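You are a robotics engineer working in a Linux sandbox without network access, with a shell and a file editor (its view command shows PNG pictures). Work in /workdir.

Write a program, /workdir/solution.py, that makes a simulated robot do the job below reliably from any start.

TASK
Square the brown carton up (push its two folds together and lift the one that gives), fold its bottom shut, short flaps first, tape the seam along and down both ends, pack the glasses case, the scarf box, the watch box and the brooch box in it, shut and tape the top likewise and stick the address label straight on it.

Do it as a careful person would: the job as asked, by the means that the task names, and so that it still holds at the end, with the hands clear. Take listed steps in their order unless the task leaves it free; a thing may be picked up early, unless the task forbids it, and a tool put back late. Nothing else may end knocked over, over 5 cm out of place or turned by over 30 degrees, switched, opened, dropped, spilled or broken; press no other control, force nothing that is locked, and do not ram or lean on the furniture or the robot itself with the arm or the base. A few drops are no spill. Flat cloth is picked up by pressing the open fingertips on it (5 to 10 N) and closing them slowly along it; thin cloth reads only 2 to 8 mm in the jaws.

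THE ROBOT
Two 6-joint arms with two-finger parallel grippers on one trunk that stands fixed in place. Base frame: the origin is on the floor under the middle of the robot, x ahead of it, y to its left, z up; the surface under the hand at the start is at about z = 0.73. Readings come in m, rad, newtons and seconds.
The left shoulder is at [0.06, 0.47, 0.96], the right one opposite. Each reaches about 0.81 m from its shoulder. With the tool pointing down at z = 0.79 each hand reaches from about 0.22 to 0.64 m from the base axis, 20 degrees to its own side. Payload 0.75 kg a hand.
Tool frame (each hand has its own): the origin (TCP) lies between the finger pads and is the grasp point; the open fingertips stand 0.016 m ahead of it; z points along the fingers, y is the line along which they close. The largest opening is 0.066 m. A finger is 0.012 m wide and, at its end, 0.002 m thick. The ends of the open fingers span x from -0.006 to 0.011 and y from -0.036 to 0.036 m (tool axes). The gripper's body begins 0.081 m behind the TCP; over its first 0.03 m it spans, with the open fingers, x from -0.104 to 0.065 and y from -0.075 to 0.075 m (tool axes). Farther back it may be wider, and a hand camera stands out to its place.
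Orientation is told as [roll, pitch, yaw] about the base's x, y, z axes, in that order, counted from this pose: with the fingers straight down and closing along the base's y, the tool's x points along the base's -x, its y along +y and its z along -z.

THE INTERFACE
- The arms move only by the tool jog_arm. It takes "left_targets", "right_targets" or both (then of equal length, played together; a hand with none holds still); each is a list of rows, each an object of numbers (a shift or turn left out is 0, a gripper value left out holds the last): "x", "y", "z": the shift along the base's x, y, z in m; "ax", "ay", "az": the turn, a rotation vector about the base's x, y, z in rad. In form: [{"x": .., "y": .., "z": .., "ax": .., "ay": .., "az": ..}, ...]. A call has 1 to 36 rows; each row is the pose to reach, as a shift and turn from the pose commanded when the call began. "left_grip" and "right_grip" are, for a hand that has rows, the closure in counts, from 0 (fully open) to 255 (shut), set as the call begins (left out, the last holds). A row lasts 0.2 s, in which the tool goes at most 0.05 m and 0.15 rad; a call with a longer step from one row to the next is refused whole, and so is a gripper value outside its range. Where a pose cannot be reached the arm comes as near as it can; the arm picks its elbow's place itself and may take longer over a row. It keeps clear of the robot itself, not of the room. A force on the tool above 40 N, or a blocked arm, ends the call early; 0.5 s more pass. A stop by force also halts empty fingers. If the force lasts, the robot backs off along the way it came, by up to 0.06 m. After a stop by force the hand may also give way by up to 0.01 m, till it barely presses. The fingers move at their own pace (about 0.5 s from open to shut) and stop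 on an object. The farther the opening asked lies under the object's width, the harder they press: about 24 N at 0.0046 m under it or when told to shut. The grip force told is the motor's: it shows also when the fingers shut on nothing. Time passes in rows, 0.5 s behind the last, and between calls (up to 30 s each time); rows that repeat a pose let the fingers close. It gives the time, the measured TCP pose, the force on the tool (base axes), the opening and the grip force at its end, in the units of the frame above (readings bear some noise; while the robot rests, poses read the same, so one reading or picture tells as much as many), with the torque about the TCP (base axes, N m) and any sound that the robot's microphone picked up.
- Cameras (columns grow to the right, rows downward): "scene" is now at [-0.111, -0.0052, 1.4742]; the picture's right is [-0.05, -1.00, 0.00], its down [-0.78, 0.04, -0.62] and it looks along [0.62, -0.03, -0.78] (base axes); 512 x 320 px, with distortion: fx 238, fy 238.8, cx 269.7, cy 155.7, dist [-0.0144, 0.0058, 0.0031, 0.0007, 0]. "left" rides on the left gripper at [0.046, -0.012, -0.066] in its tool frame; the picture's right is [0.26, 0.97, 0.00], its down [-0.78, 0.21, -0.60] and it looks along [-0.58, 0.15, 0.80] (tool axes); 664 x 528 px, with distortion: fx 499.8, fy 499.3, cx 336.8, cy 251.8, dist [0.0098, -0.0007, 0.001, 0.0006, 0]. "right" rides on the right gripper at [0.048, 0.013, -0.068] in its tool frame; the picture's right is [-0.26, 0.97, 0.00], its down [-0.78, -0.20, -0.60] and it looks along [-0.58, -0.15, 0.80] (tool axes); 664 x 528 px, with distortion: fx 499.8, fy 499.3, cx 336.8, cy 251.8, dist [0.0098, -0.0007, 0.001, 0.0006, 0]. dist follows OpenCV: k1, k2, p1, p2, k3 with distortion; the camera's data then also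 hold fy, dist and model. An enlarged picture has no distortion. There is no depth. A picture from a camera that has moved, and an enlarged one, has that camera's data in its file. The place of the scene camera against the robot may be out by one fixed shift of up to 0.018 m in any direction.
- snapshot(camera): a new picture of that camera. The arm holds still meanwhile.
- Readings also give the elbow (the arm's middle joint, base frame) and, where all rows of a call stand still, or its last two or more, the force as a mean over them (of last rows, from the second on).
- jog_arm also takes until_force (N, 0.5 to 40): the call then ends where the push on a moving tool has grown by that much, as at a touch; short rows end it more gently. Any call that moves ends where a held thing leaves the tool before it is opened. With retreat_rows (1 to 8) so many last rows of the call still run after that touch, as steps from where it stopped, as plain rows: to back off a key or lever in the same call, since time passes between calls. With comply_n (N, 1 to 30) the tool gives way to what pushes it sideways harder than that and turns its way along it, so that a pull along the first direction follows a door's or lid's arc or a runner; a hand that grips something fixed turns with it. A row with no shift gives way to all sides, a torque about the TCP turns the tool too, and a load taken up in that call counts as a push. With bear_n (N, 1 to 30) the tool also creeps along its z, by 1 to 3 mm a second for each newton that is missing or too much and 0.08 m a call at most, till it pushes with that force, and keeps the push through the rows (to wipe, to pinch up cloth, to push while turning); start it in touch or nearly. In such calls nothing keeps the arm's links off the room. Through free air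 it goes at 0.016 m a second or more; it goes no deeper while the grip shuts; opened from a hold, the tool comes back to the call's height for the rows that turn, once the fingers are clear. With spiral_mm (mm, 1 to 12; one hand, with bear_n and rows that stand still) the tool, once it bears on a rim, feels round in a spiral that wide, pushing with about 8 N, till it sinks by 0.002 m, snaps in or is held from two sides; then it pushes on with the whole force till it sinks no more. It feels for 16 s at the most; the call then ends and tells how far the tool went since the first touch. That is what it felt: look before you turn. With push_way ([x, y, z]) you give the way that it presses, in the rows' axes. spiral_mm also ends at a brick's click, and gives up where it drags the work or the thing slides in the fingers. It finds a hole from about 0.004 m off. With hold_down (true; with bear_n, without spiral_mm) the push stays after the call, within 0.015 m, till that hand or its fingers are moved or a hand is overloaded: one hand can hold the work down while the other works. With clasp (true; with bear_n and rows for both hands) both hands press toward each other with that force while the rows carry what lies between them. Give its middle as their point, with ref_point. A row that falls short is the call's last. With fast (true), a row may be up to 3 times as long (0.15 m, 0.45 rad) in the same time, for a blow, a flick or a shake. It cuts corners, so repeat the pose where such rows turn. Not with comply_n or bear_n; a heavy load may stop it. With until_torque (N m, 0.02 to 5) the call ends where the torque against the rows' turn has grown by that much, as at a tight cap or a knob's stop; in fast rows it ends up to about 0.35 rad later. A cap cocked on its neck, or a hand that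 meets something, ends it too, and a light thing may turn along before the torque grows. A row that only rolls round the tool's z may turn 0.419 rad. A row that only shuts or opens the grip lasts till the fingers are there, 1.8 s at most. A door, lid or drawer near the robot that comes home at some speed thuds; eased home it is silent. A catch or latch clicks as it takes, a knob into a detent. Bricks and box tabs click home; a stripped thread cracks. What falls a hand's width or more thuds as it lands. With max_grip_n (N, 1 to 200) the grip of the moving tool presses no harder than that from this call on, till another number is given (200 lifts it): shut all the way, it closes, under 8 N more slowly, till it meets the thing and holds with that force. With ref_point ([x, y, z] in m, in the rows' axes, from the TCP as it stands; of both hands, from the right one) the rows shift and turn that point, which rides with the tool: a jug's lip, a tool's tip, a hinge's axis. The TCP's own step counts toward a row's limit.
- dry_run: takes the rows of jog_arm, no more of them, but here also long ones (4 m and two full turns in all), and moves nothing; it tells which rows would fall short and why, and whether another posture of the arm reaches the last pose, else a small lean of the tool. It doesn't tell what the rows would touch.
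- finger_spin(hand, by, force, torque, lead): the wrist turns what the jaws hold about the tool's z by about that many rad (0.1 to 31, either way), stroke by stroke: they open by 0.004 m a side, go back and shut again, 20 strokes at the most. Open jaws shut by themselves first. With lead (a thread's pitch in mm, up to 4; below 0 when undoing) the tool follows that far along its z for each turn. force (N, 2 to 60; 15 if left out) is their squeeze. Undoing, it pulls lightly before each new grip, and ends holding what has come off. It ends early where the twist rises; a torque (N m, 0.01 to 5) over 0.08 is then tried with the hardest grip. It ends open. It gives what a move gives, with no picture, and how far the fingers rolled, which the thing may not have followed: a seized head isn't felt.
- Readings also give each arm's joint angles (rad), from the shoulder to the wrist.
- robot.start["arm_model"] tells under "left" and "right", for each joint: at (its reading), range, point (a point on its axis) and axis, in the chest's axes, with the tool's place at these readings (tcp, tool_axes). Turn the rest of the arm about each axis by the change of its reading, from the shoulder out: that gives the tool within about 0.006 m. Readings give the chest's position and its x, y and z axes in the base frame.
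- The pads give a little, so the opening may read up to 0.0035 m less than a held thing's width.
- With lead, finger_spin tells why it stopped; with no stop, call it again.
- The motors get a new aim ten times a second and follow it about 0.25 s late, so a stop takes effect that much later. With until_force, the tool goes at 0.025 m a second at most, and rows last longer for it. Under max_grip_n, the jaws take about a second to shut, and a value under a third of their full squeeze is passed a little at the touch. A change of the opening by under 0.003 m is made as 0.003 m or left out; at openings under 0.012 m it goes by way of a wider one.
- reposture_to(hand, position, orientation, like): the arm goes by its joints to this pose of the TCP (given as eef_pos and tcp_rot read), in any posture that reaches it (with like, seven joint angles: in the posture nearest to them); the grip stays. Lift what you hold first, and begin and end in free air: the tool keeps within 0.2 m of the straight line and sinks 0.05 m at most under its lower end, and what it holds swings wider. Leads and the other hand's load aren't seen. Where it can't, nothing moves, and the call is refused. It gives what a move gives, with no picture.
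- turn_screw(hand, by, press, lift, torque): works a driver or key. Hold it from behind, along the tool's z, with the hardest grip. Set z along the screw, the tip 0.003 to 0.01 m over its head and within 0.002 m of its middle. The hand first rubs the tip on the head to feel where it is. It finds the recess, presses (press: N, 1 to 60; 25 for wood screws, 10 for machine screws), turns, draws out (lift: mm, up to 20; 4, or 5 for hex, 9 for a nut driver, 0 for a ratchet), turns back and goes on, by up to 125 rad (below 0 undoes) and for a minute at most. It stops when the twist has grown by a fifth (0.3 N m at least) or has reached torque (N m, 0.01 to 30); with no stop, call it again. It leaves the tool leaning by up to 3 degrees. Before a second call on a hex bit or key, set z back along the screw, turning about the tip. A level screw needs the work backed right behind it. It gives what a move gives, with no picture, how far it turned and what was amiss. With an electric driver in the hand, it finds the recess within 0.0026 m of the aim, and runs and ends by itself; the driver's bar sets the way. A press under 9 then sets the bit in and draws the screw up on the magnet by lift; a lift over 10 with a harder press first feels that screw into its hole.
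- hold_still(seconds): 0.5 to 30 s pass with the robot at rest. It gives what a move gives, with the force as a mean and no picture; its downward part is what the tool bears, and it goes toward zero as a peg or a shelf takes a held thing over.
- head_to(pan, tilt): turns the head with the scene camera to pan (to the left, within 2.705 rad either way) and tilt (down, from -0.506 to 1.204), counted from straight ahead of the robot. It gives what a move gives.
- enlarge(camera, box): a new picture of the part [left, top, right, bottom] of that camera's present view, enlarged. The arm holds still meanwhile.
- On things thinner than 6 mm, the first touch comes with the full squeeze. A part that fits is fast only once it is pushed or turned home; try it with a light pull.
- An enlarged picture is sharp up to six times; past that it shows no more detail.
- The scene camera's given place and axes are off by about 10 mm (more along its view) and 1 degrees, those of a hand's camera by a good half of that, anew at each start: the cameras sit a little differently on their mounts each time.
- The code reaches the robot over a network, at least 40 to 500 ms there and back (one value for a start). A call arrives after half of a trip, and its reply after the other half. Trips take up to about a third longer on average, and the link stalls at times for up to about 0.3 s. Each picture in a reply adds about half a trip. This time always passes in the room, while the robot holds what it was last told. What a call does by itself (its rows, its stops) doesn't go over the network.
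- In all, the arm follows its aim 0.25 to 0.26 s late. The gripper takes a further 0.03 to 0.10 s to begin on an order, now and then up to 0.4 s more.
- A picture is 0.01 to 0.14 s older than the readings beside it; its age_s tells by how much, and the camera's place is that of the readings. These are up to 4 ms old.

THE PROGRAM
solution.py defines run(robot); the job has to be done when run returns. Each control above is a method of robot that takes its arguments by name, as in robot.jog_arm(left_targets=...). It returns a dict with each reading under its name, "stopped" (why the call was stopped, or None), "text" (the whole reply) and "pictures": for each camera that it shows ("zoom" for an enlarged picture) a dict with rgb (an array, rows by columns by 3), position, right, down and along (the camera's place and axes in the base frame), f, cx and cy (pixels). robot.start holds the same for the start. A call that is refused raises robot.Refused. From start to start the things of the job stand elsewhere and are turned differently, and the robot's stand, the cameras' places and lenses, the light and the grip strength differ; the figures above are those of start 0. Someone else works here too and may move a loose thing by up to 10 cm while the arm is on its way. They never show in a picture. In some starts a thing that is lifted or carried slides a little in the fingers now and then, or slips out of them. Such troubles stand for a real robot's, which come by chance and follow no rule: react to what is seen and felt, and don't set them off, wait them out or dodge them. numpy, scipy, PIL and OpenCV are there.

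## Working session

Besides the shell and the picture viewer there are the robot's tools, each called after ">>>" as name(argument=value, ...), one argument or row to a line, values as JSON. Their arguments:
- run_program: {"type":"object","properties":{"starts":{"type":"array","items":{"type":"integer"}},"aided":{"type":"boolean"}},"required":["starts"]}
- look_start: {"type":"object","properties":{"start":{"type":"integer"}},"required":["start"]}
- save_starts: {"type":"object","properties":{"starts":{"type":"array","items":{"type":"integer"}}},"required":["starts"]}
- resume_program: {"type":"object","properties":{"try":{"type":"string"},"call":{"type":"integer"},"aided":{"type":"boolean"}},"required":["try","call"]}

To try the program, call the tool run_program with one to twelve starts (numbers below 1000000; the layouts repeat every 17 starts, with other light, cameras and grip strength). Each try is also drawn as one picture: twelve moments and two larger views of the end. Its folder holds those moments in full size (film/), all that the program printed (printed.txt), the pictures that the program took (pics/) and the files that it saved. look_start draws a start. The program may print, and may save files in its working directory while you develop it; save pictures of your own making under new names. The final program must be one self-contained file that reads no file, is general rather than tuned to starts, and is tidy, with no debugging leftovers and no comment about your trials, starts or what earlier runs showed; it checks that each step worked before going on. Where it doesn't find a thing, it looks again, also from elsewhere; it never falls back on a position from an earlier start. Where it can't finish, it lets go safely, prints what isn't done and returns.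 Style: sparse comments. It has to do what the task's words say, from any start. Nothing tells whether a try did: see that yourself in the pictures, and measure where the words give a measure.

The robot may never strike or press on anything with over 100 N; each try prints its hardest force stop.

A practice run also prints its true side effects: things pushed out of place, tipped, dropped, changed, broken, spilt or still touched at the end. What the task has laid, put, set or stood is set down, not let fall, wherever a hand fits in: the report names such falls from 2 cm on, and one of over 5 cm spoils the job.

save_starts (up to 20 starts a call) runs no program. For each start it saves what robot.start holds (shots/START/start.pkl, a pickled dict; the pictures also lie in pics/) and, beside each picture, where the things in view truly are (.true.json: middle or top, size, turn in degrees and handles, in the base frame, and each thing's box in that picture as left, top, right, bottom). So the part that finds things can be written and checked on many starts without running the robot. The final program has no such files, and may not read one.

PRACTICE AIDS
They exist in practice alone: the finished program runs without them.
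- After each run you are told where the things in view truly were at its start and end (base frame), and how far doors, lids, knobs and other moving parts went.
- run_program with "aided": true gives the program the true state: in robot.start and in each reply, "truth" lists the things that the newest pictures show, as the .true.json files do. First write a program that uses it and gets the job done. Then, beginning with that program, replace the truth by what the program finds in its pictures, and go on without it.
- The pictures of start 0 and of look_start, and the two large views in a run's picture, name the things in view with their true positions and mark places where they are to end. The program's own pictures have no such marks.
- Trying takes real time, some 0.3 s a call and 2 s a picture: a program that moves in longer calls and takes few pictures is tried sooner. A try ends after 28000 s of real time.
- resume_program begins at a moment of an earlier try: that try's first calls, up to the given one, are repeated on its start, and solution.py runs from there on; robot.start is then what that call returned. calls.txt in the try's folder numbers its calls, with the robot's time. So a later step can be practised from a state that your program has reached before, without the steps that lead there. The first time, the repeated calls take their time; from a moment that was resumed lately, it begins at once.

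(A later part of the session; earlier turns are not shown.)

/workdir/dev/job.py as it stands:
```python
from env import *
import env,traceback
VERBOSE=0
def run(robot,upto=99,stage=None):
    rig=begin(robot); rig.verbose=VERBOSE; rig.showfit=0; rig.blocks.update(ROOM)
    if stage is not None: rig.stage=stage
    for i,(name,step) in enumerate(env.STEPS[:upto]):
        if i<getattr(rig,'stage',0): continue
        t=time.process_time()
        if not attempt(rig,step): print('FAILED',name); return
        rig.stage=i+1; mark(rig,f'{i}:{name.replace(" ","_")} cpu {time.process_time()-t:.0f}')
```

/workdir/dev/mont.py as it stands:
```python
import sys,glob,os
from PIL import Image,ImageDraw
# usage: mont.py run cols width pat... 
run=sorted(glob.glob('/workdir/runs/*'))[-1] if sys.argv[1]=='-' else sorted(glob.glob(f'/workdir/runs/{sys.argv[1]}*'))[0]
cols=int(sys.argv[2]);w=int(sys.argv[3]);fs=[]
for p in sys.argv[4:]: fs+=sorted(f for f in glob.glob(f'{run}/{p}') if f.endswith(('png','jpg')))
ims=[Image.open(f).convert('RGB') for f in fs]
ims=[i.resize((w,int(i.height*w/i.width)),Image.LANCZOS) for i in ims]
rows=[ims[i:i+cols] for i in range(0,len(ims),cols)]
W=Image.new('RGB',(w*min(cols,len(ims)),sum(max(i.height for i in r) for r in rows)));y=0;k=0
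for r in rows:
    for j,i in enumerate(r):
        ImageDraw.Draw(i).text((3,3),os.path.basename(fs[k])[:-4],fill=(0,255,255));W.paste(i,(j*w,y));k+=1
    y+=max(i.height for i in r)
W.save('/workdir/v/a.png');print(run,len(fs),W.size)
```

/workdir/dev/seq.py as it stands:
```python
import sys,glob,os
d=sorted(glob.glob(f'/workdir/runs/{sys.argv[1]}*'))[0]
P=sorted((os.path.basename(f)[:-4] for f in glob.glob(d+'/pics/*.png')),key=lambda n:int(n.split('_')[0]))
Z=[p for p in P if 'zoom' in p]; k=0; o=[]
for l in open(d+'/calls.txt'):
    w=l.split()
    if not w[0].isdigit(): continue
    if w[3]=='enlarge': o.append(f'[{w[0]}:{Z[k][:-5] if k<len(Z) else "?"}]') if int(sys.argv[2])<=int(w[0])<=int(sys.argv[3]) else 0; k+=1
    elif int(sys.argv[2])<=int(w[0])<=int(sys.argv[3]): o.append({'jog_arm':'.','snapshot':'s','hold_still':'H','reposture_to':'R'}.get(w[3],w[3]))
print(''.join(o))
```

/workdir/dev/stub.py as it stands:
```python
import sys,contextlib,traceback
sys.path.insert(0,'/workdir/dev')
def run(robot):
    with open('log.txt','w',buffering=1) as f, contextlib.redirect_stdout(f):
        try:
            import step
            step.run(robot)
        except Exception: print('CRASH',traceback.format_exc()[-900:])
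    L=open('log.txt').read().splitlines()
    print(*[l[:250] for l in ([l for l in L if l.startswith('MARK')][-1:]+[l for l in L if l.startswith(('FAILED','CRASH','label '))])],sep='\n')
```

```bash
cd /workdir; cat dev/env.py; cat src/90_job.py
```

```text
"""dev harness: loads src/*.py into this namespace and adds state saving and truth"""
import glob,os,pickle,time,sys
for _f in sorted(glob.glob('/workdir/src/*.py')): exec(compile(open(_f).read(),_f,'exec'))
np.set_printoptions(precision=3,suppress=True,linewidth=170)
deg=np.degrees
class Spy:
    def __init__(s,robot):
        s._r=robot; s.start=robot.start; s.Refused=robot.Refused; s.n=0; s.truth={}; s.fresh={}; s.last=robot.start; s.log=[]; s._take(robot.start)
    def _take(s,r):
        if 'left_eef_pos' in r: s.last=r
        for t in r.get('truth') or []: s.truth[t['name']]=t
        if r.get('truth') and r.get('pictures'): s.fresh={t['name']:t for t in r['truth']}
    def __getattr__(s,k):
        f=getattr(s._r,k)
        def g(**kw):
            s.n+=1
            try: r=f(**kw)
            except s.Refused as e: print(f'   [{s.n}] REFUSED {k}',str(e)[:200]); raise
            s._take(r)
            extra=[l for l in r['text'].split('\n') if l and not l.startswith(('time','left_','right_','chest','head','left joints','right joints','stops so far','hardest'))]
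            if extra and k not in('snapshot','enlarge','head_to'): print(f'   [{s.n}]>>',' | '.join(extra).replace('the force on the tool changed by as much as was asked; the commanded pose now lies on the row\'s line, as far along as the tool got','touch')[:200])
            if r.get('stopped') and 'left_force' in r: print('     F',r['left_force'],r['right_force'],'qL',r['left_joint angles'],'qR',r['right_joint angles'])
            return r
        return g
def _key(r): return vec(r['time'],*r['left_eef_pos'],*r['right_eef_pos'])
def mark(rig,name):
    spy=rig.robot; rig.now=spy.hold_still(seconds=0.5)
    d={k:v for k,v in rig.__dict__.items() if k!='robot'}
    pickle.dump((d,spy.n,spy.truth),open('/workdir/state/%s.pkl'%'_'.join(map(str,_key(rig.now))),'wb')); print(f'MARK {name} call {spy.n} t={rig.now["time"]}')
def begin(robot,cls=None):
    spy=Spy(robot); cls=cls or Rig
    if robot.start['time']==0: return cls(spy)
    me=_key(robot.start); c=[]
    for f in glob.glob('/workdir/state/*.pkl'):
        d=abs(vec([float(x) for x in os.path.basename(f)[:-4].split('_')])-me)
        if d[1:].max()<0.02 and d[0]<30: c.append((round(d[1:].max()*1000+d[0],1),-os.path.getmtime(f),f))
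    d,spy.n,t=pickle.load(open(min(c)[2],'rb')); spy.truth={**t,**spy.truth}; print('resumed, mismatch',min(c)[0])
    rig=cls.__new__(cls); rig.__dict__.update(d); rig.robot=spy; rig.now=robot.start
    rig.rips=getattr(rig,'rips',0); rig.contrast=getattr(rig,'contrast',0.046); rig.home=getattr(rig,'home',None)
    if 'drift' not in d:
        rig.drift={h:np.zeros(6) for h in HANDS}; rig.trim={h:np.zeros(6) for h in HANDS}; rig.weight={h:(0.,np.zeros(3)) for h in HANDS}
    return rig
def say(rig,tag='',hs=HANDS):
    for h in hs:
        p,R=rig.pose(h)
        print(f"[{rig.robot.n}] {tag} {h[0]} p={p} e={((p-rig.aim[h][0])*1000).round()} er={deg(rotvec(R@rig.aim[h][1].T)).round()} F={vec(rig.now[h+'_force']).round()} w={rig.width(h)}".replace(". "," ").replace(".]","]").replace("  "," "))
def cframe(rig):
    """carton centre and axes (to left wall, to back wall, to top) from the newest truth"""
    T={k.replace('brown carton','').strip():v for k,v in rig.robot.fresh.items() if k.startswith('brown carton')}
    M={'':(0,-.0867,0),'back wall':(0,.0867,0),'left wall':(.1218,0,0),'right wall':(-.1218,0,0)}
    a=[];w=[]
    for k,v in M.items():
        if k in T: a.append(v); w.append(T[k]['centre'])
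    for s,m in (('front',(0,-.0867,.051)),('back',(0,.0867,.051)),('left',(.1218,0,.047)),('right',(-.1218,0,.047))):
        for e,g in (('top',1),('bottom',-1)):
            k=f'{s} {e} flap'
            if k in T: a.append((m[0],m[1],m[2]*g)); w.append(T[k]['pivot'])
    if len(a)<3: return np.zeros(3),np.eye(3)
    a=vec(a);w=vec(w); R=Rotation.align_vectors(w-w.mean(0),a-a.mean(0))[0].as_matrix()
    return w.mean(0)-R@a.mean(0),R
def cshow(rig,tag=''):
    c,R=cframe(rig); o=[]; F=rig.robot.fresh
    for n in ('left wall','left bottom','right bottom','front bottom','back bottom','left top','right top','front top','back top'):
        t=F.get('brown carton '+n+('' if 'wall' in n else ' flap'))
        if n=='left wall' and not t: t=F.get('brown carton right wall')
        o.append('%.0f'%t['now'] if t else '?')
    print(f'{tag}:',f'c={c} long={R[:,0].round(2)} up={R[:,2].round(2)}' if o[0]=='?' or abs(float(o[0])-90)<15 else '',f'wall {o[0]} B',*o[1:5],'T',*o[5:]); return c,R
def _note(rig,tag,times=2.2):
    rig.zoom(vec(0.42,-0.17,0.87),times)
    if tag in('touch','lifted','in','dragged'): print(tag,end=' ')
    else: cshow(rig,tag)
    if getattr(rig,'verbose',1): say(rig,'')
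    if tag in('touch','lifted','in','out','dragged'):
        h=[h for h in HANDS if norm(rig.aim[h][0]-PARK[h][0])>.05]; say(rig,'',h)
        near=[t for n,t in rig.robot.fresh.items() if n in ITEMS and h and norm(vec(t['centre'])-rig.pose(h[0])[0])<.1]
        if tag in('lifted','in'): print('     ',*[f"{t['name'][:5]} {t['centre']} {t['yaw']} tilt {t['tilt']}" for t in near])
Rig.note=_note
def now(rig,n):
    t=rig.robot.fresh.get('brown carton '+n) or rig.robot.truth.get('brown carton '+n); return t['now']
def gshow(tp,tag=''):
    rig,box=tp.rig,tp.box
    rig.zoom(box.at(0,0,0.03),2.0)
    g=rig.robot.fresh.get('red tape gun')
    o,G=rig.gun; p,R=rig.pose('right'); B=np.c_[box.along,box.across,Z]; t=''
    if g:
        d=vec(g['centre'])-g['handles'][0]; M=R@slipped(rig.gun,rock=tp.rock)[1]
        def res(x):
            A=M@turn(x); return np.r_[(A@vec(.0934,.017,0)-d)/.0004,(deg(np.arccos(A[2,2]))-g['tilt'])/.3,wrap(bearing(A[:,0])-rad(g['yaw']))*norm(A[:2,0])/.003,x[0]/.2]
        x=least_squares(res,np.zeros(3)).x; A=M@turn(x)
        ro=vec(g['handles'][0])+A@vec(.234,-.032,0); c,C=cframe(rig)
        al=C[:,0]*np.sign(C[:,0]@box.along); up=C[:,2]*np.sign(C[2,2]); T=np.c_[al,np.cross(up,al),up]
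        t=f"TRUE {((T.T@(ro-c)-Z*.0505)*1000).round()} err {deg(x).round()} axis {deg(T.T@A[:,2])[::2].round()} box {(c[:2]*1000).round()}"
        if getattr(rig,'handcam',0):
            v=rig.look('right'); rig.hc=getattr(rig,'hc',[])+[(tag,v.rgb,R.T@A,R.T@(ro-p))]; pickle.dump(rig.hc,open('hc.pkl','wb'))
    print(f"   {tag} w{rig.width('right')*1000:.1f} n {(tp.where()*1000).round()} rock {deg(tp.rock):.1f} {t}".replace(". "," ").replace(".]","]"))
def true_feeder(rig):
    l=rig.robot.truth['address label']; a=rad(l['yaw']); f=vec(l['centre'])+heading(a+np.pi/2)*0.026
    return [block(f,a,.06,.059,.805),block(l['centre'],a,.038,.057,.806)]
def ishow(rig):
    for n in SIZES:
        t=rig.robot.fresh.get(n)
        if t: print('   ',n[:5],t['centre'],t['yaw'],t['tilt'],end=';')
    print()
def lshow(rig,tag,cam='left'):
    p,R=rig.pose(cam); rig.zoom(p+R[:,2]*0.05,5); l=rig.robot.fresh.get('address label')
    print(tag,'tip',p+R[:,2]*.016,'w',rig.width('left'),l and (l['centre'],l['yaw'],l['tilt'],l['foot_top_z']))

_search=Rig.search
def _s(rig,what,spot,point,times,free=()):
    n=[0]
    def sp(v):
        n[0]+=1; r=spot(v)
        if not r: print(f'   [{rig.robot.n}] miss {what} #{n[0]}',getattr(env_last,'v',''))
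        return r
    r=_search(rig,what,sp,point,times,free)
    if what=='carton' and getattr(rig,'showfit',1) and not rig.gun: print(f'   fit {r.middle[:2]} {deg(r.yaw):.0f}',r.flaps.round() if hasattr(r,'flaps') else round(deg(r.angle)),env_last.v)
    return r
Rig.search=_s
class env_last: v=''
_likeness=likeness
def likeness(*a):
    r=_likeness(*a); env_last.v=vec(r).round(3); return r
_edge_match=edge_match
def edge_match(*a):
    r=_edge_match(*a); env_last.v=vec(r).round(3); env_last.all.append(env_last.v[0]); return r
env_last.all=[]

def gauge(rig):
    """rigid map truth -> my frame, from items and gun on the table"""
    if not hasattr(rig,'gau'):
        a=[];b=[]
        for n in ITEMS+['address label']:
            t=rig.robot.truth.get(n)
            if t and n in rig.things: a.append(t['centre'][:2]); b.append(rig.things[n].middle[:2])
        t=rig.robot.truth['red tape gun']; g=rig.things['tape gun']
        a+=[t['handles'][0][:2]]*3; b+=[g.at(vec(-.234,.032,0))[:2]]*3
        a=vec(a);b=vec(b);A=a-a.mean(0);B=b-b.mean(0); th=np.arctan2((A[:,0]*B[:,1]-A[:,1]*B[:,0]).sum(),(A*B).sum())
        R=rz(th); rig.gau=R,np.r_[b.mean(0),0]-R@np.r_[a.mean(0),0]
        print('gauge',deg(th).round(2),rig.gau[1],'res',((a@R[:2,:2].T+rig.gau[1][:2]-b)*1000).round().ravel())
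    return rig.gau
def fine(rig,tag=''):
    rig.zoom(vec(0.42,-0.17,0.89),3); F=rig.robot.fresh; c,R=cframe(rig)
    print(tag,c[:2],*[f"{n[0]}{F['brown carton '+n]['now']:.1f}" if 'brown carton '+n in F else '?' for n in ('left wall','left bottom flap','right bottom flap','front bottom flap','back bottom flap')],'up',R[:2,2].round(3),
      *[f"{h[0]} e={((rig.pose(h)[0]-rig.aim[h][0])*1000).round()} F={vec(rig.now[h+'_force']).round()}".replace(". "," ").replace(".]","]") for h in HANDS])
def revive(robot,run,name,k=0):
    """rig from a named mark of a run, for a resume at a later call"""
    import vis
    rig=vis.saved(run,[i for i,m in enumerate(vis.marks(run)) if m[0].startswith(name)][k]); rig.robot=Spy(robot); rig.now=robot.start; rig.verbose=0; rig.showfit=0
    for h in HANDS: rig.adopt(h); rig.unsure.add(h)
    return rig


# The job. Each step begins by looking, so that it can be done again after a hitch.


def stand(rig):
    review_items(rig)
    if isinstance(rig.things["carton"], Sleeve):
        square_up(rig)
        stand_on_top(rig, rig.things["carton"], free_place(rig, 0.41, -0.18, 90, HIGH_RIM).middle)


def swing_bottom(rig):
    rig.park("left")
    slide(rig, rig.things["carton"].near_yaw(rad(125)), free_place(rig, 0.4, -0.17, 158, HIGH_RIM, play=0.015), (0, 1))


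def swing_top(rig):
    rig.park("left")
    slide(rig, rig.things["carton"].near_yaw(0), free_place(rig, 0.42, -0.155, -22, LOW_RIM, play=0.015), (-1, 0))


def seal(rig, packed):
    box = rig.things["carton"].near_yaw(0)
    held = box.flaps.min() > 80 and seam_taped(rig, find_box(rig, box, free=HANDS)).sum() > 3
    if not held:
        fold_long_flaps(rig, packed)
    tape_seam(rig, not held)
    rig.park(*HANDS)
    rig.note("taped", 3)


def turn_up(rig):
    review_items(rig)
    if rig.things["carton"].rim > LOW_RIM:
        turn_over(rig, rig.things["carton"].near_yaw(0), free_place(rig, 0.42, -0.21, -5, LOW_RIM))


STEPS = [("find the things", take_stock),
         ("square the carton up", square_up),
         ("stand it on its top", stand),
         ("fold the bottom's short flaps", lambda rig: fold_short_flaps(rig, False)),
         ("turn it for taping", swing_bottom),
         ("shut and tape the bottom", lambda rig: seal(rig, False)),
         ("turn it upright", turn_up),
         ("spread the top's long flaps", splay_long_flaps),
         ("pack the four things", pack),
         ("turn it for taping", swing_top),
         ("fold the top's short flaps", lambda rig: fold_short_flaps(rig, True)),
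         ("shut and tape the top", lambda rig: seal(rig, True)),
         ("stick the label on", stick_label)]


def make_safe(rig):
    """Lays the tape gun back, lets go of the rest and parks the hands."""
    for _ in range(3):
        if rig.gun and holding(rig, "right"):
            with contextlib.suppress(Failed):
                rig.resync("right")
                rig.shift("right", Z * (0.05 if rig.aim["right"][0][2] < 1.15 else -0.05), speed=0.015)
            with contextlib.suppress(Failed):
                put_gun_back(rig)
    rig.gun = None
    for hand in HANDS[::-1]:
        with contextlib.suppress(Failed):
            rig.withdraw(hand)


def attempt(rig, step):
    for _ in range(3):
        try:
            step(rig)
            return True
        except (Failed, rig.robot.Refused) as trouble:
            print("Trouble:", trouble)
            print([f"{f.name}:{f.lineno}" for f in __import__("traceback").extract_tb(trouble.__traceback__)[1:]])  #dev
            rig.note("trouble")
            make_safe(rig)
    return False


def run(robot):
    rig = Rig(robot)
    for n, (_, step) in enumerate(STEPS):
        if not attempt(rig, step):
            print("Not done:", "; ".join(name for name, _ in STEPS[n:]))
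            return
    print("The carton is packed, taped and labelled.")
```

```bash
cd /workdir; python dev/seq.py 123_start68 60 460; sed -n 84,104p runs/123_start68/calls.txt | awk '{printf "%s:%s:%s ", $1,$2,substr($4,1,4)}'; echo; ls runs/123_start68/pics | grep -v json | sed -n 20,75p | tr '\n' ' '
```

```text
..........H.[72:090].[74:092]...RR.....[85:105].[87:108]....RR.....[99:121].[101:124]...RR.....[112:136].[114:139]...RR.....[125:151][126:152][127:153].[129:155]...RR.....[140:168][141:169].[143:171]............H.[158:189][159:190].[161:192][162:193].s..s.R...R....[178:211][179:212][180:213].[182:215][183:216].[185:218][186:219].s..s.RR.....[200:235][201:236][202:237][203:238].s..s.R...R....[219:255]............H.[234:272][235:273].[237:275][238:276]............H.[253:293][254:294].[256:296][257:297].[259:299][260:300][261:301][262:302].[264:304][265:305].[267:307].........H.[279:321][280:322].[282:324].[284:326][285:327]............H.[300:344][301:345].[303:347].[305:349][306:350][307:351][308:352].[310:354]............H.[325:370][326:371].[328:373].[330:375][331:376].[333:379]............H.[348:395][349:396].[351:398]............H.[366:414][367:415].[369:417].[371:419][372:420].[374:422]............H.[389:438]..[392:441].[394:443].......[402:452][403:453].[405:455][406:456]....H.[413:463]..[416:466]......[423:474]..[426:477]..........[437:488]......[444:495][445:496].[447:498].[449:501].......[457:509]..s
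84:177.5:jog_ 85:177.6:enla 86:182.7:jog_ 87:182.9:enla 88:184.5:jog_ 89:185.5:jog_ 90:186.6:jog_ 91:187.9:jog_ 92:188.9:repo 93:189.8:repo 94:191.2:jog_ 95:193.2:jog_ 96:194.7:jog_ 97:196.6:jog_ 98:200.6:jog_ 99:200.7:enla 100:205.8:jog_ 101:206.0:enla 102:209.1:jog_ 103:210.1:jog_ 104:211.2:jog_ 
050_zoom.png 051_zoom.png 052_zoom.png 053_zoom.png 054_zoom.png 055_zoom.png 056_zoom.png 057_zoom.png 060_zoom.png 068_zoom.png 071_zoom.png 090_zoom.png 092_zoom.png 1002_zoom.png 1010_zoom.png 1019_zoom.png 1035_zoom.png 1043_zoom.png 1051_zoom.png 1059_zoom.png 105_zoom.png 1067_zoom.png 1075_zoom.png 1083_zoom.png 108_zoom.png 1092_zoom.png 1100_zoom.png 1108_zoom.png 1116_zoom.png 1124_zoom.png 1132_zoom.png 1140_zoom.png 1148_zoom.png 1156_zoom.png 1165_zoom.png 1173_zoom.png 1181_zoom.png 1189_zoom.png 121_zoom.png 124_zoom.png 136_zoom.png 139_zoom.png 151_zoom.png 152_zoom.png 153_zoom.png 155_zoom.png 168_zoom.png 169_zoom.png 171_zoom.png 189_zoom.png 190_zoom.png 192_zoom.png 193_zoom.png 195_left.png 199_right.png 211_zoom.png 
```

```bash
cd /workdir; python dev/mont.py 123_start68 4 400 'pics/071_zoom*g' 'pics/090_zoom*g' 'pics/092_zoom*g' 'pics/105_zoom*g' 'pics/108_zoom*g' 'pics/121_zoom*g' 'pics/124_zoom*g' 'pics/136_zoom*g' 'pics/139_zoom*g' 'pics/155_zoom*g' 'pics/171_zoom*g' 'pics/189_zoom*g' 'pics/192_zoom*g' 'pics/211_zoom*g' 'pics/255_zoom*g' 'pics/272_zoom*g'
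```

```text
/workdir/runs/123_start68 16 (1600, 1000)
```

View /workdir/v/a.png

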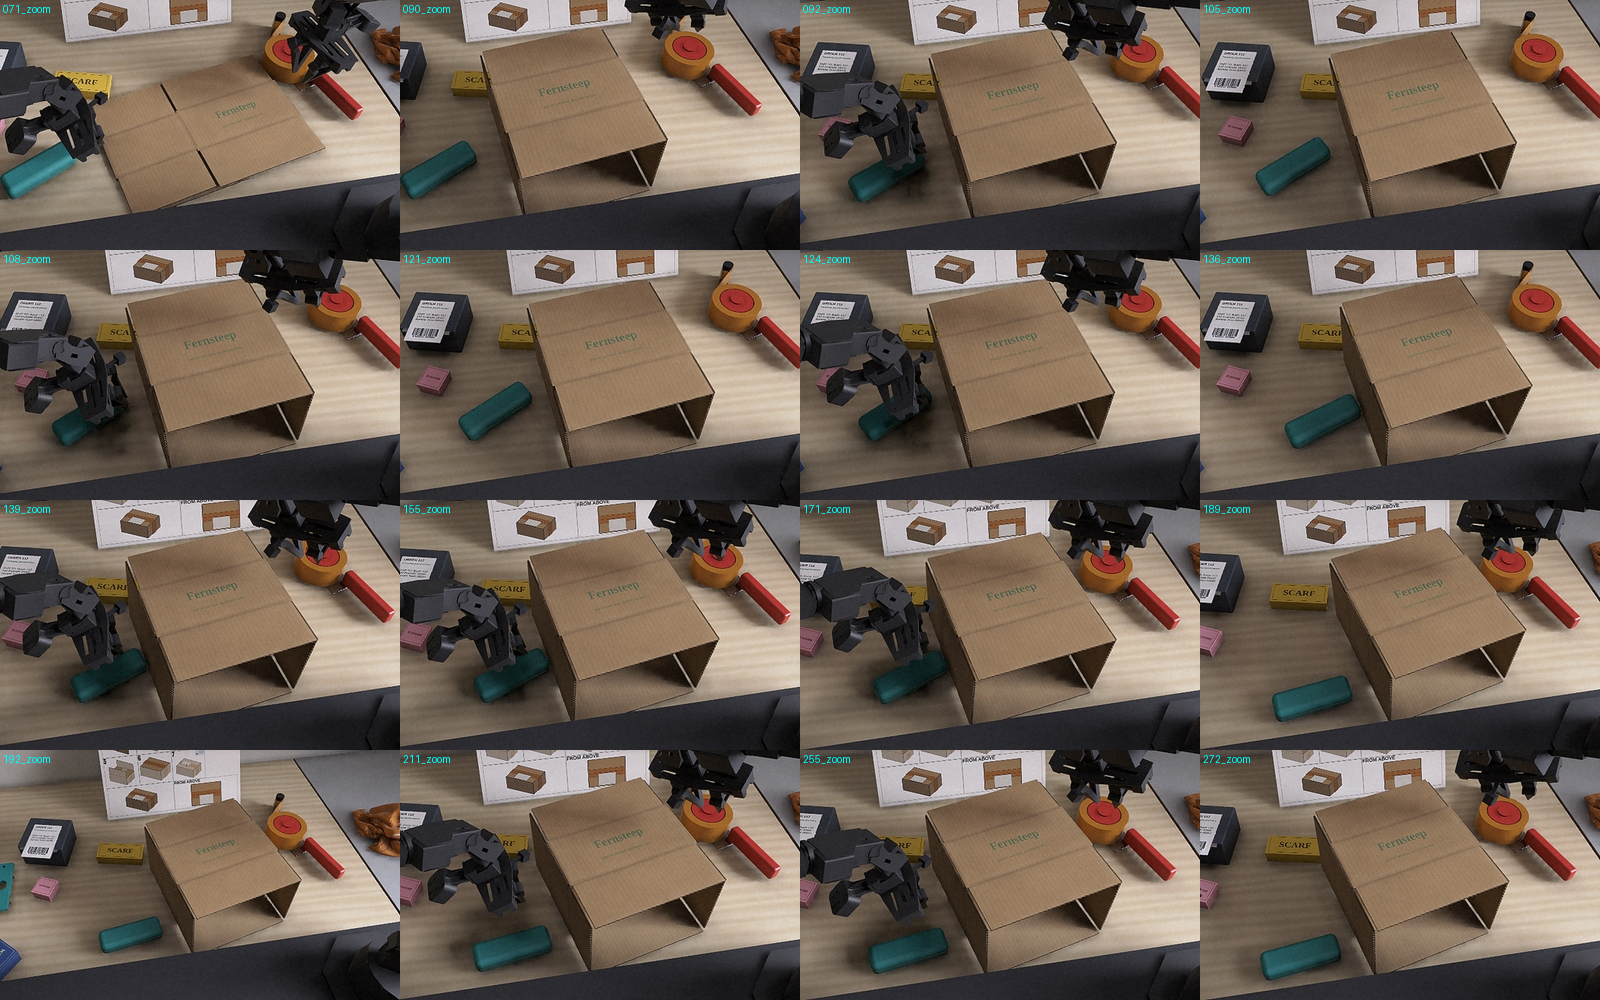

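```bash
cd /workdir; cp solution.py dev/solution_123.py; cp dev/stub.py solution.py; cat > dev/step.py <<'E'
import job
def run(robot):
    job.run(robot,upto=3)
E
cat src/45_things.py | sed -n 1,260p
```

```text
# The things of the job

LONG, SHORT, WALL, FLAP, BOARD = 0.24, 0.17, 0.101, 0.085, 0.0035
SIZES = {"glasses case": (0.145, 0.05, 0.036), "scarf box": (0.125, 0.052, 0.03),
         "watch box": (0.066, 0.054, 0.04), "brooch box": (0.05, 0.05, 0.028), "address label": (0.114, 0.076, 0.075)}
ITEMS = list(SIZES)[:4]
CARTON = "carton", "flaps"
FLAT, SQUARE = rad(2), rad(90)
CORNERS = vec([(a, b, c) for a in (-1, 1) for b in (-1, 1) for c in (-1, 1)])
RING = vec([heading(a) for a in np.arange(24) * np.pi / 12])


def rounded(half, radius):
    return np.vstack([CORNERS * (half - radius * cut) for cut in (*(1 - np.eye(3)), *(0.3 + 0.7 * np.eye(3)))])


class Sleeve:
    """The carton lying on its front wall: that wall's middle, the bearing of its left fold and how far it is opened."""

    name = "carton"

    def __init__(self, middle, yaw, angle):
        self.middle, self.yaw, self.angle = vec(middle[0], middle[1], TABLE), yaw, angle
        self.left, self.axis = heading(yaw), heading(yaw - np.pi / 2)
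        self.rise = SHORT * (Z * np.sin(angle) - self.left * np.cos(angle))
        self.centre = self.middle + self.rise / 2 + Z * BOARD

    def parts(self):
        low = [self.middle + self.left * s * (LONG / 2 + BOARD * np.sin(self.angle)) for s in (-1, 1)]
        return [prism(low + [p + self.rise + Z * 2 * BOARD for p in low], *[self.axis * s * (WALL / 2 + FLAP) for s in (-1, 1)])]

    def blocks(self):
        half = (LONG + abs(self.rise @ self.left)) / 2 + BOARD
        return dict.fromkeys(CARTON, block(self.centre, self.yaw, half, WALL / 2 + FLAP, TABLE + self.rise[2] + 2 * BOARD))

    def skin(self):
        """Points on its end walls and along its upper ridge."""
        return vec([self.middle + self.left * a * LONG / 2 + self.rise * t + self.axis * s * (WALL / 2 + FLAP) + Z * BOARD
                    for s in np.linspace(-1, 1, 10) for a, t in [(a, t) for a in (-1, 1) for t in (0, 0.2, 0.4, 0.7, 1)] + [(0, 0), (0, 1)]])


class Box:
    """The carton standing with an end up: middle, bearing of its long side and height of its rim.

    Its flaps, ahead, left, behind and right, are bent inward by so many degrees."""

    name = "carton"

    def __init__(self, middle, yaw, rim, flaps=(0, 0, 0, 0)):
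        self.middle, self.yaw, self.rim, self.flaps = vec(middle[0], middle[1], 0), yaw, rim, vec(flaps)
        self.along, self.across = heading(yaw), heading(yaw + np.pi / 2)

    def at(self, along, across, up=0.0):
        return self.middle + self.along * along + self.across * across + Z * (self.rim + up)

    def near_yaw(self, yaw):
        halves = int(round((yaw - self.yaw) / np.pi))
        return Box(self.middle, self.yaw + halves * np.pi, self.rim, np.roll(self.flaps, 2 * halves))

    def bent(self, short, long):
        return Box(self.middle, self.yaw, self.rim, (short, long, short, long))

    def folded(self, angles):
        return Box(self.middle, self.yaw, self.rim, [angles.get(k, a) for k, a in enumerate(self.flaps)])

    def parts(self):
        parts = [slab(self.middle, self.yaw, LONG + 2 * BOARD, SHORT + 2 * BOARD, TABLE, self.rim)]
        for k, a in enumerate(rad(self.flaps)):
            out, side = heading(self.yaw + k * np.pi / 2), heading(self.yaw + (k + 1) * np.pi / 2)
            depth, width = ((LONG, SHORT), (SHORT, LONG))[k % 2]
            hinge = self.at(0, 0, 0.004 * (k % 2 - 1)) + out * depth / 2
            edge = prism([hinge + side * s * (width / 2 - 0.002) for s in (-1, 1)], 0, BOARD * (out * np.cos(a) + Z * np.sin(a)))
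            parts.append(prism(edge, 0, FLAP * (Z * np.cos(a) - out * np.sin(a))))
        return parts

    def blocks(self):
        a = rad(self.flaps)
        tops, out = FLAP * np.cos(np.clip(a, -1, np.pi / 2)) + 0.005, FLAP * np.sin(np.clip(-a, 0, 1)) + 0.005
        return {"carton": block(self.middle, self.yaw, LONG / 2 + out[::2].max(), SHORT / 2 + 0.005, self.rim + tops.max()),
                "flaps": block(self.middle, self.yaw, LONG / 2 + 0.005, SHORT / 2 + out[1::2].max(), self.rim + tops[1::2].max())}


class Item:
    """A thing that lies on the table with its long side along yaw; for the label, on its feeder."""

    def __init__(self, name, middle, yaw, size=None):
        self.name, self.middle, self.yaw, self.size = name, vec(middle[0], middle[1], TABLE), yaw, size or SIZES[name]
        self.length, self.width, self.height = self.size
        self.period = np.pi / 2 if self.length == self.width else np.pi

    def moved(self, middle, yaw):
        return Item(self.name, middle, yaw, self.size)

    def skin(self):
        spots = vec([(u * self.length / 2, v * self.width / 2, 0.01) for u in np.linspace(-1, 1, 9) for v in (-1, 0, 1)])
        return self.middle + spots @ rz(self.yaw).T

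    def parts(self, grow=0.0):
        half = vec(self.length, self.width, self.height * (self.name in ITEMS)) / 2 + grow
        points = rounded(half, 0.012) if self.name == "glasses case" else CORNERS * half
        return [self.middle + Z * (self.height - half[2] + grow) + points @ rz(self.yaw).T]

    def block(self, grow=0.0):
        return block(self.middle, self.yaw, self.length / 2 + grow, self.width / 2 + grow, TABLE + self.height + grow)

    def blocks(self):
        if self.name in ITEMS:
            return {self.name: self.block()}
        return {self.name: self.block(0.004), "feeder": block(self.middle + heading(self.yaw) * 0.026, self.yaw, 0.06, 0.06, TABLE + self.height)}


# The tape gun's axes: u from handle to roller, v toward the roll, w along the roller; its origin is in the roller.

ROLLER = 0.0125
GUN_ROLL = prism(vec(-0.106, 0.061, 0) + 0.052 * RING, Z * 0.0245, -Z * 0.0245)
GUN_ROLLER = prism(ROLLER * RING[::2], Z * 0.024, -Z * 0.024)
GUN_STRIP = np.vstack([GUN_ROLLER, prism([(-0.105, 0.009, 0)], Z * 0.024, -Z * 0.024)])
GUN_HUB = vec(-0.106, 0.061, 0.024) + 0.0365 * RING
GUN_CORE = vec(-0.106, 0.061, 0.024) + 0.046 * RING
GUN_HANDLE = vec(-0.231, 0.037, 0) + rounded(vec(0.064, 0.011, 0.016), 0.004)


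class Gun:
    """The tape gun lying on its side plate or, flipped, with that plate up."""

    name = "tape gun"

    def __init__(self, middle, yaw, flipped=False):
        self.middle, self.yaw, self.flipped = vec(middle[0], middle[1], TABLE + 0.029 - 0.003 * flipped), yaw, flipped

    def at(self, points):
        return self.middle + (points - vec(-0.17, 0.045, 0)) @ (rz(self.yaw) @ rx(np.pi * self.flipped)).T

    def parts(self, *which):
        return [self.at(p) for p in which or (GUN_ROLL, GUN_HANDLE)]

    def blocks(self):
        return {name: block(self.at(vec(u, v, 0)), self.yaw + a * (-1) ** self.flipped, du, dv, TABLE + top) for name, u, v, a, du, dv, top in
                (("roll", -0.106, 0.061, 0, 0.053, 0.036, 0.058), ("roll's sides", -0.106, 0.061, 0, 0.036, 0.053, 0.058),
                 ("nose", -0.03, 0.022, -0.5, 0.05, 0.022, 0.058), ("handle", -0.231, 0.037, 0, 0.064, 0.012, 0.046))}


def carton_evidence(rig, view):
    """In the sun the table takes on a tinge of card and card may be too bright for the camera's red. Neither tells much."""
    found, rgb = evidence(rig, view, ["carton"], ["table", "white"]), cv2.GaussianBlur(view.rgb, (0, 0), 1.5)
    (_, blue, light), bare, size = np.moveaxis(tint(rgb), -1, 0), view.shares["table"] ** 2, (int(view.focal[0] / 4),) * 2
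    bright = light > cv2.blur(light * bare, size) / (cv2.blur(bare, size) + 1e-6) - 0.15
    tinged = bright & (cv2.GaussianBlur(card_mix(rig, view), (0, 0), 2) < 0.88 * rig.contrast)
    found[tinged] = np.minimum(found[tinged], 0)
    found[(rgb[..., 0] > 234) & (blue < rig.table_tint[view.name][1] - 0.06) & (found < 0.2)] = 0.2
    return found


def card_or_table(view):
    return cv2.erode(sum(view.shares[c] for c in ("carton", "table", "white")), np.ones((3, 3), np.uint8))


def slopes(image, blur):
    return np.dstack(np.gradient(cv2.GaussianBlur(image.astype(np.float32), (0, 0), blur)))


def card_edges(rig, view, found):
    """Evidence whose sum inside an outline tells how much of the outline lies on sharp edges that have the card inside."""
    plain, steps = cv2.erode(card_or_table(view), None) > 0.5, slopes(np.log(view.rgb.mean(2) + 20), 1.2)
    size = np.linalg.norm(steps, axis=2) + 1e-6
    rise = (slopes(np.clip(card_mix(rig, view) / rig.contrast, -0.3, 1.5) + 0.4 * found, 4) * steps).sum(2) / size
    inward = steps * (plain * np.clip(size / 0.02 - 1, 0, 1) * np.tanh(rise / 0.025) / size)[..., None]
    return -slopes(inward[..., 0], 2)[..., 0] - slopes(inward[..., 1], 2)[..., 1]


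def spot_sleeve(rig, view, angles, demand=(0.84, 0.3)):
    """Fits the lying carton, flat or beginning at these angles, and takes the best fit."""
    def build(x):
        return Sleeve(x, x[2], max(x[3], FLAT) if angle > FLAT else FLAT)

    found, best, score = carton_evidence(rig, view), None, demand[0]
    for angle in angles:
        for p in patches(view, found, TABLE + SHORT / 2 * np.sin(angle), 0.015)[:1]:
            sleeve = build(fit([(view, found, lambda x: build(x).parts())],
                               (p[0], p[1] + SHORT / 2 * np.cos(angle), np.pi / 2, angle), (0.02, 0.02, 0.25, 0.25), 26))
            match, seen = edge_match(view, found, sleeve.parts())
            if match > score and seen > demand[1]:
                best, score = sleeve, match + 0.01
        if score > 0.975:
            break
    return best


def on_lines(view, box):
    """Sets the shut carton on the lines of its lid, its seam and its near end, which shade and sun do not shift."""
    steps = slopes(np.log(view.rgb.mean(2) + 20), 0.8) * (card_or_table(view) > 0.3)[..., None]
    a, b, foot = -LONG / 2 - BOARD, SHORT / 2 + BOARD, TABLE - box.rim
    lines = [((a, y, BOARD), (-a, y, BOARD)) for y in (-b, 0, b)] + [((a, y, 0), (a, y, foot)) for y in (-b, b)] \
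        + [((x, -b, z), (x, b, z)) for x, z in ((-a, BOARD), (a, 0), (a, foot))]
    moves = np.mgrid[-9:10, -12:13, -14:15].reshape(3, -1).T * (0.0015, 0.0015, 0.012)
    turns, worth = rz(box.near_yaw(0).yaw + moves[:, 2]).transpose(0, 2, 1), 0
    for ends in vec(lines):
        right, down = unit(np.diff(view.pixel([box.near_yaw(0).at(*end) for end in ends]), axis=0)[0])
        across = cv2.GaussianBlur(np.clip(abs(steps @ (right, -down)) / 0.03 - 0.3, 0, 1).astype(np.float32), (0, 0), 1.2)
        points = np.linspace(*ends, int(norm(ends[1] - ends[0]) / 0.005)) @ turns
        worth += view.sample(box.at(0, 0) + (moves * (1, 1, 0))[:, None] + points, across).sum(1)
    best = moves[worth.argmax()]
    return Box(box.middle + best, box.yaw + best[2], box.rim, box.flaps)


def spot_box(rig, view, guess, free, demand=(0.84, 0.3)):
    """Fits the carton's place and the free flaps, first near the guess and then farther off."""
    def build(x):
        flaps = guess.flaps.copy()
        flaps[free] = x[3:]
        return Box(x, x[2], guess.rim, flaps)

    def shape(x):
        return build(x).parts()

    found, x = carton_evidence(rig, view), np.r_[guess.middle[:2], guess.yaw, guess.flaps[free]]
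    sharp = found + 8 * card_edges(rig, view, found)
    for reach, layer in ((0.008, sharp), (0.03, found), (0.008, sharp)):
        x = fit([(view, layer, shape)], x, np.r_[reach, reach, reach * 6, np.full(len(free), 8)], 18 + 2 * len(free), stay=8)
        if min(edge_match(view, found, shape(x)) - vec(demand)) > 0:
            return on_lines(view, build(x)) if view.name == "scene" and not free and guess.flaps.min() > 85 else build(x)
    return None


def item_evidence(rig, view, name):
    """The item's colour, with the print on it filled in. The standing carton may hide some of it."""
    if name in ITEMS:
        found = evidence(rig, view, [name], ["table", "carton", "white"]) - 0.3 * evidence(rig, view, set(ITEMS) - {name}, [])
        box = rig.things.get("carton")
        if isinstance(box, Box) and ((np.vstack(box.parts()) - view.place) @ view.axes[:, 2]).min() > 0.02:
            found[(outline(view, box.parts()) > 0) & (found < 0)] = 0
    else:
        bright = tint(view.rgb)[..., 2] > rig.table_tint[view.name][2] - 0.25
        found = np.where((evidence(rig, view, ["white"]) > 0) & bright, 1, -1).astype(np.float32)
    size = 2 * int(0.004 * view.focal[0] / (view.place[2] - TABLE)) + 3
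    own = (found > 0.3).astype(np.uint8)
    return np.where(cv2.morphologyEx(own, cv2.MORPH_CLOSE, np.ones((size, size), np.uint8)) > own, np.float32(1), found)


def fit_item(view, found, guess, reach=0.005, stay=0.0):
    """The item, how well it fits and how much of it is seen, and by how much its size seems off."""
    def shape(x):
        return guess.moved(x, x[2]).parts(x[3])

    x = fit([(view, found, shape)], (*guess.middle[:2], guess.yaw, 0), (reach, reach, 24 * reach, 0.001), stay=stay)
    return guess.moved(x, x[2]), likeness(view, found, shape(x)), abs(x[3]) * (1 if guess.name in ITEMS else 0.45)


def spot_item(rig, view, name):
    """Finds the best fit among the patches of the item's colour; failing a good one, also for the item on its side."""
    found, (length, width, height) = item_evidence(rig, view, name), SIZES[name]
    best, score = None, 0.8
    for size in [(length, width, height), (length, height, width)][:1 + (name in ITEMS)]:
        for p in patches(view, found, TABLE + size[2] * (0.7 if name in ITEMS else 1), length * width * 0.3)[:6]:
            guess = max((Item(name, p, a, size) for a in np.arange(-8, 8) * np.pi / 16),
                        key=lambda i: (found * outline(view, i.parts())).sum())
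            item, (alike, seen), misfit = fit_item(view, found, guess)
            middle = outline(view, [slab(item.middle, item.yaw, 0.02, 0.02, TABLE + size[2], TABLE + size[2])]) > 0
```

>>> run_program(
  starts=[68],
  aided=true,
)

```text
start 68: the program ran to its end; ended at 506 s after 277 calls; force stops 7, the hardest at 55 N; side effects: none; picture: runs/124_start68/film.png
truly, at the start (base frame, m): brown carton middle [0.343, -0.168, 0.732], turned -78.0 degrees; glasses case middle [0.329, 0.08, 0.748], turned -64.0 degrees; brown carton inside top [0.299, -0.177, 0.818], turned -78.0 degrees; scarf box middle [0.525, -0.018, 0.745], turned -105.0 degrees; watch box middle [0.261, 0.271, 0.75], turned 138.0 degrees; brooch box middle [0.442, 0.182, 0.744], turned 65.0 degrees; address label middle [0.556, 0.182, 0.805], turned -104.0 degrees; brown carton left wall middle [0.336, -0.134, 0.739], turned to 2.0 degrees (shut 90.0, open 0.0); brown carton left top flap middle [0.424, -0.115, 0.739], turned to 0.0 degrees (shut 90.0, open 0.0); brown carton front top flap middle [0.435, -0.149, 0.732], turned to 0.0 degrees (shut 90.0, open 0.0); brown carton back wall middle [0.378, -0.334, 0.742], turned to 178.0 degrees (shut 90.0, open 0.0); brown carton left bottom flap middle [0.248, -0.152, 0.739], turned to 0.0 degrees (shut 90.0, open 0.0); brown carton front bottom flap middle [0.251, -0.187, 0.732], turned to 0.0 degrees (shut 90.0, open 0.0); brown carton back top flap middle [0.47, -0.315, 0.742], turned to 0.0 degrees (shut 90.0, open 0.0); brown carton back bottom flap middle [0.286, -0.354, 0.742], turned to 0.0 degrees (shut 90.0, open 0.0); phone bridge middle [0.467, 0.295, 0.747], turned -90.0 degrees
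truly, at the end (base frame, m): brown carton middle [0.375, -0.237, 0.732], turned -79.0 degrees; glasses case middle [0.266, -0.043, 0.755], turned -80.0 degrees; scarf box middle [0.525, -0.018, 0.745], turned -105.0 degrees; watch box middle [0.261, 0.271, 0.75], turned 138.0 degrees; brooch box middle [0.442, 0.182, 0.744], turned 65.0 degrees; address label middle [0.556, 0.182, 0.805], turned -104.0 degrees; battery pack middle [0.292, 0.49, 0.753], turned -86.0 degrees; side rail middle [0.467, 0.512, 0.747], turned -90.0 degrees; side rail middle [0.467, 0.462, 0.747], turned -90.0 degrees; purple turntable middle [0.282, 0.655, 0.739], turned -90.0 degrees; light bar middle [0.467, 0.411, 0.752], turned 0.0 degrees; brown carton right bottom flap middle [0.308, -0.368, 0.818], turned to -0.0 degrees (shut 90.0, open 0.0); bar rest middle [0.467, 0.4, 0.736], turned -90.0 degrees; light bar middle [0.467, 0.359, 0.752], turned 0.0 degrees; red tape gun middle [0.486, -0.506, 0.759], turned 17.0 degrees; orange t-shirt middle [0.49, -0.809, 0.76], its own corners (two of the hem, then the upper outer ends) [[0.503, -0.843, 0.737], [0.507, -0.816, 0.731], [0.575, -0.751, 0.731], [0.389, -0.837, 0.731]], the middle of its top edge [0.472, -0.765, 0.732], 21% lying open
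truly, parts that move: brown carton left wall turns from 90 (shut) to 0 (open) degrees: 2 at the start, 2 to 135 on the way, 93.9 at the end; brown carton left top flap turns from 90 (shut) to 0 (open) degrees: 0 at the start, -0.1 to 0 on the way, -0.1 at the end; brown carton front top flap turns from 90 (shut) to 0 (open) degrees: 0 at the start, 0 to 1.2 on the way, 1.2 at the end; brown carton back wall turns from 90 (shut) to 0 (open) degrees: 178 at the start, 45 to 178 on the way, 86.1 at the end; brown carton left bottom flap turns from 90 (shut) to 0 (open) degrees: 0 at the start, 0 to 0 on the way, 0 at the end; brown carton front bottom flap turns from 90 (shut) to 0 (open) degrees: 0 at the start, 0 to 0.6 on the way, 0.6 at the end; brown carton back top flap turns from 90 (shut) to 0 (open) degrees: 0 at the start, 0 to 0.2 on the way, 0.2 at the end; brown carton back bottom flap turns from 90 (shut) to 0 (open) degrees: 0 at the start, 0 to 0.2 on the way, 0.2 at the end
MARK 0:find_the_things cpu 13 call 47 t=91.0
FAILED square the carton up
```

```bash
cd /workdir; cp dev/solution_123.py solution.py; cut -c1-170 runs/124_start68/log.txt | head -70
```

```text
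MARK 0:find_the_things cpu 13 call 47 t=91.0
squeezed:  wall 5 B 0 -0 ? -0 T -0 ? 0 -0
raised 9:  wall 28 B 0 -0 ? -0 T -0 ? 1 -0
stood: c=[ 0.346 -0.167  0.818] long=[-0.15  0.99  0.03] up=[ 0.99  0.15 -0.  ] wall 86 B 0 -0 0 0 T -0 ? 0 0
alone: c=[ 0.346 -0.166  0.818] long=[-0.15  0.99  0.03] up=[ 0.99  0.15 -0.  ] wall 86 B 0 -0 0 0 T -0 ? 0 0
overbent:  wall 135 B ? -0 0 0 T ? 0 0 0
   [86]>> stopped in row 2 (left hand): the force on the tool passed its limit at 40 N (the readings are from after the stop); the commanded pose is now the measured one
     F [0.5, -0.3, 2.5] [-1.4, -2.4, -0.5] qL [0.942, 0.686, 0.0, 1.609, 0.469, 0.482, 2.258] qR [0.763, 0.201, 0.0, 1.915, -0.48, 1.367, 1.719]
Squaring again: stopped in row 2 (left hand): the force on the tool passed its limit at 40 N (the readings are from after the stop); the commanded pose is now the measure
   [97]>> stopped in row 3 (left hand): the force on the tool passed its limit at 40 N (the readings are from after the stop); the commanded pose is now the measured one
     F [-0.1, 0.5, 3.8] [0.0, -0.1, -3.2] qL [0.995, 0.717, 0.0, 1.48, 0.201, 0.717, 2.532] qR [0.754, 0.164, 0.0, 1.892, -0.485, 1.429, 1.66]
Squaring again: stopped in row 3 (left hand): the force on the tool passed its limit at 40 N (the readings are from after the stop); the commanded pose is now the measure
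   [113]>> stopped in row 2 (left hand): the force on the tool passed its limit at 47 N (the readings are from after the stop); the commanded pose is now the measured one
     F [-1.0, 1.9, 5.4] [-0.9, -1.3, 0.7] qL [0.96, 0.707, 0.0, 1.566, 0.449, 0.504, 2.281] qR [0.698, 0.171, 0.0, 1.944, -0.459, 1.325, 1.751]
Squaring again: stopped in row 2 (left hand): the force on the tool passed its limit at 47 N (the readings are from after the stop); the commanded pose is now the measure
   [129]>> stopped in row 2 (left hand): the force on the tool passed its limit at 55 N (the readings are from after the stop); the commanded pose is now the measured one
     F [-0.7, -0.6, 2.5] [-2.3, 0.0, 4.8] qL [0.984, 0.764, 0.0, 1.421, 0.279, 0.628, 2.459] qR [0.695, 0.157, 0.0, 1.962, -0.504, 1.326, 1.688]
Squaring again: stopped in row 2 (left hand): the force on the tool passed its limit at 55 N (the readings are from after the stop); the commanded pose is now the measure
   [137] miss carton #1 [0.817 0.594]
   [143]>> stopped in row 2 (left hand): the force on the tool passed its limit at 54 N (the readings are from after the stop); the commanded pose is now the measured one
     F [-0.9, -0.3, 4.1] [-2.0, -0.6, 3.6] qL [0.984, 0.792, 0.0, 1.393, 0.363, 0.576, 2.398] qR [0.665, 0.15, 0.0, 1.976, -0.536, 1.309, 1.642]
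Squaring again: stopped in row 2 (left hand): the force on the tool passed its limit at 54 N (the readings are from after the stop); the commanded pose is now the measure
   [151] miss carton #1 [0.811 0.622]
   [157]>> stopped in row 2 (left hand): the force on the tool passed its limit at 40 N (the readings are from after the stop); the commanded pose is now the measured one
     F [-1.2, 2.4, 6.2] [-1.0, -0.7, 3.0] qL [1.009, 0.883, 0.0, 1.162, 0.176, 0.815, 2.583] qR [0.607, 0.143, 0.0, 1.993, -0.527, 1.279, 1.632]
Squaring again: stopped in row 2 (left hand): the force on the tool passed its limit at 40 N (the readings are from after the stop); the commanded pose is now the measure
   [165] miss carton #1 [0.802 0.621]
   [175]>> stopped in row 3 (left hand): the force on the tool passed its limit at 40 N (the readings are from after the stop); the commanded pose is now the measured one
     F [-1.2, 0.5, 2.1] [2.3, 0.8, 1.0] qL [1.035, 0.944, 0.0, 1.168, 0.213, 0.785, 2.574] qR [0.578, 0.14, 0.0, 1.997, -0.525, 1.248, 1.627]
Squaring again: stopped in row 3 (left hand): the force on the tool passed its limit at 40 N (the readings are from after the stop); the commanded pose is now the measure
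   [183] miss carton #1 [0.649 0.524]
   [184] miss carton #2 [0.666 0.51 ]
   [185] miss carton #3 [0.643 0.506]
   [186] miss carton #4 [0.618 0.519]
   [189] miss carton #5 [0.744 0.137]
   [192] miss carton #6 [0.96  0.136]
Trouble: the carton is not seen as it should be
['square_up:171', 'find_sleeve:335', 'find_carton:331', '_s:115', 'search:320']
trouble: c=[0. 0. 0.] long=[1. 0. 0.] up=[0. 0. 1.] wall ? B ? -0 ? ? T ? ? ? ?
   [203] miss carton #1 [0.829 0.572]
   [204] miss carton #2 [0.69  0.474]
   [206] miss carton #3 [0.658 0.502]
   [207] miss carton #4 [0.68  0.539]
   [210] miss carton #5 [0.658 0.108]
   [213] miss carton #6 [0.85  0.107]
Squaring again: the carton is not seen as it should be
   [221] miss carton #1 [0.677 0.531]
   [222] miss carton #2 [0.666 0.505]
   [223] miss carton #3 [0.658 0.522]
   [224] miss carton #4 [0.662 0.501]
   [227] miss carton #5 [0.692 0.164]
   [230] miss carton #6 [0.962 0.136]
Trouble: the carton is not seen as it should be
['square_up:171', 'find_sleeve:335', 'find_carton:331', '_s:115', 'search:320']
trouble: c=[ 0.373 -0.233  0.817] long=[-0.2   0.98 -0.02] up=[0.98 0.2  0.02] wall 94 B ? -0 ? ? T ? ? ? ?
   [241] miss carton #1 [0.681 0.486]
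   [242] miss carton #2 [0.688 0.486]
   [244] miss carton #3 [0.702 0.525]
   [245] miss carton #4 [0.669 0.517]
   [248] miss carton #5 [0.754 0.129]
   [251] miss carton #6 [0.845 0.113]
Squaring again: the carton is not seen as it should be
   [259] miss carton #1 [0.639 0.513]
   [260] miss carton #2 [0.683 0.522]
   [261] miss carton #3 [0.665 0.521]
   [262] miss carton #4 [0.651 0.505]
   [265] miss carton #5 [0.749 0.112]
   [268] miss carton #6 [0.964 0.133]
Trouble: the carton is not seen as it should be
['square_up:171', 'find_sleeve:335', 'find_carton:331', '_s:115', 'search:320']
```

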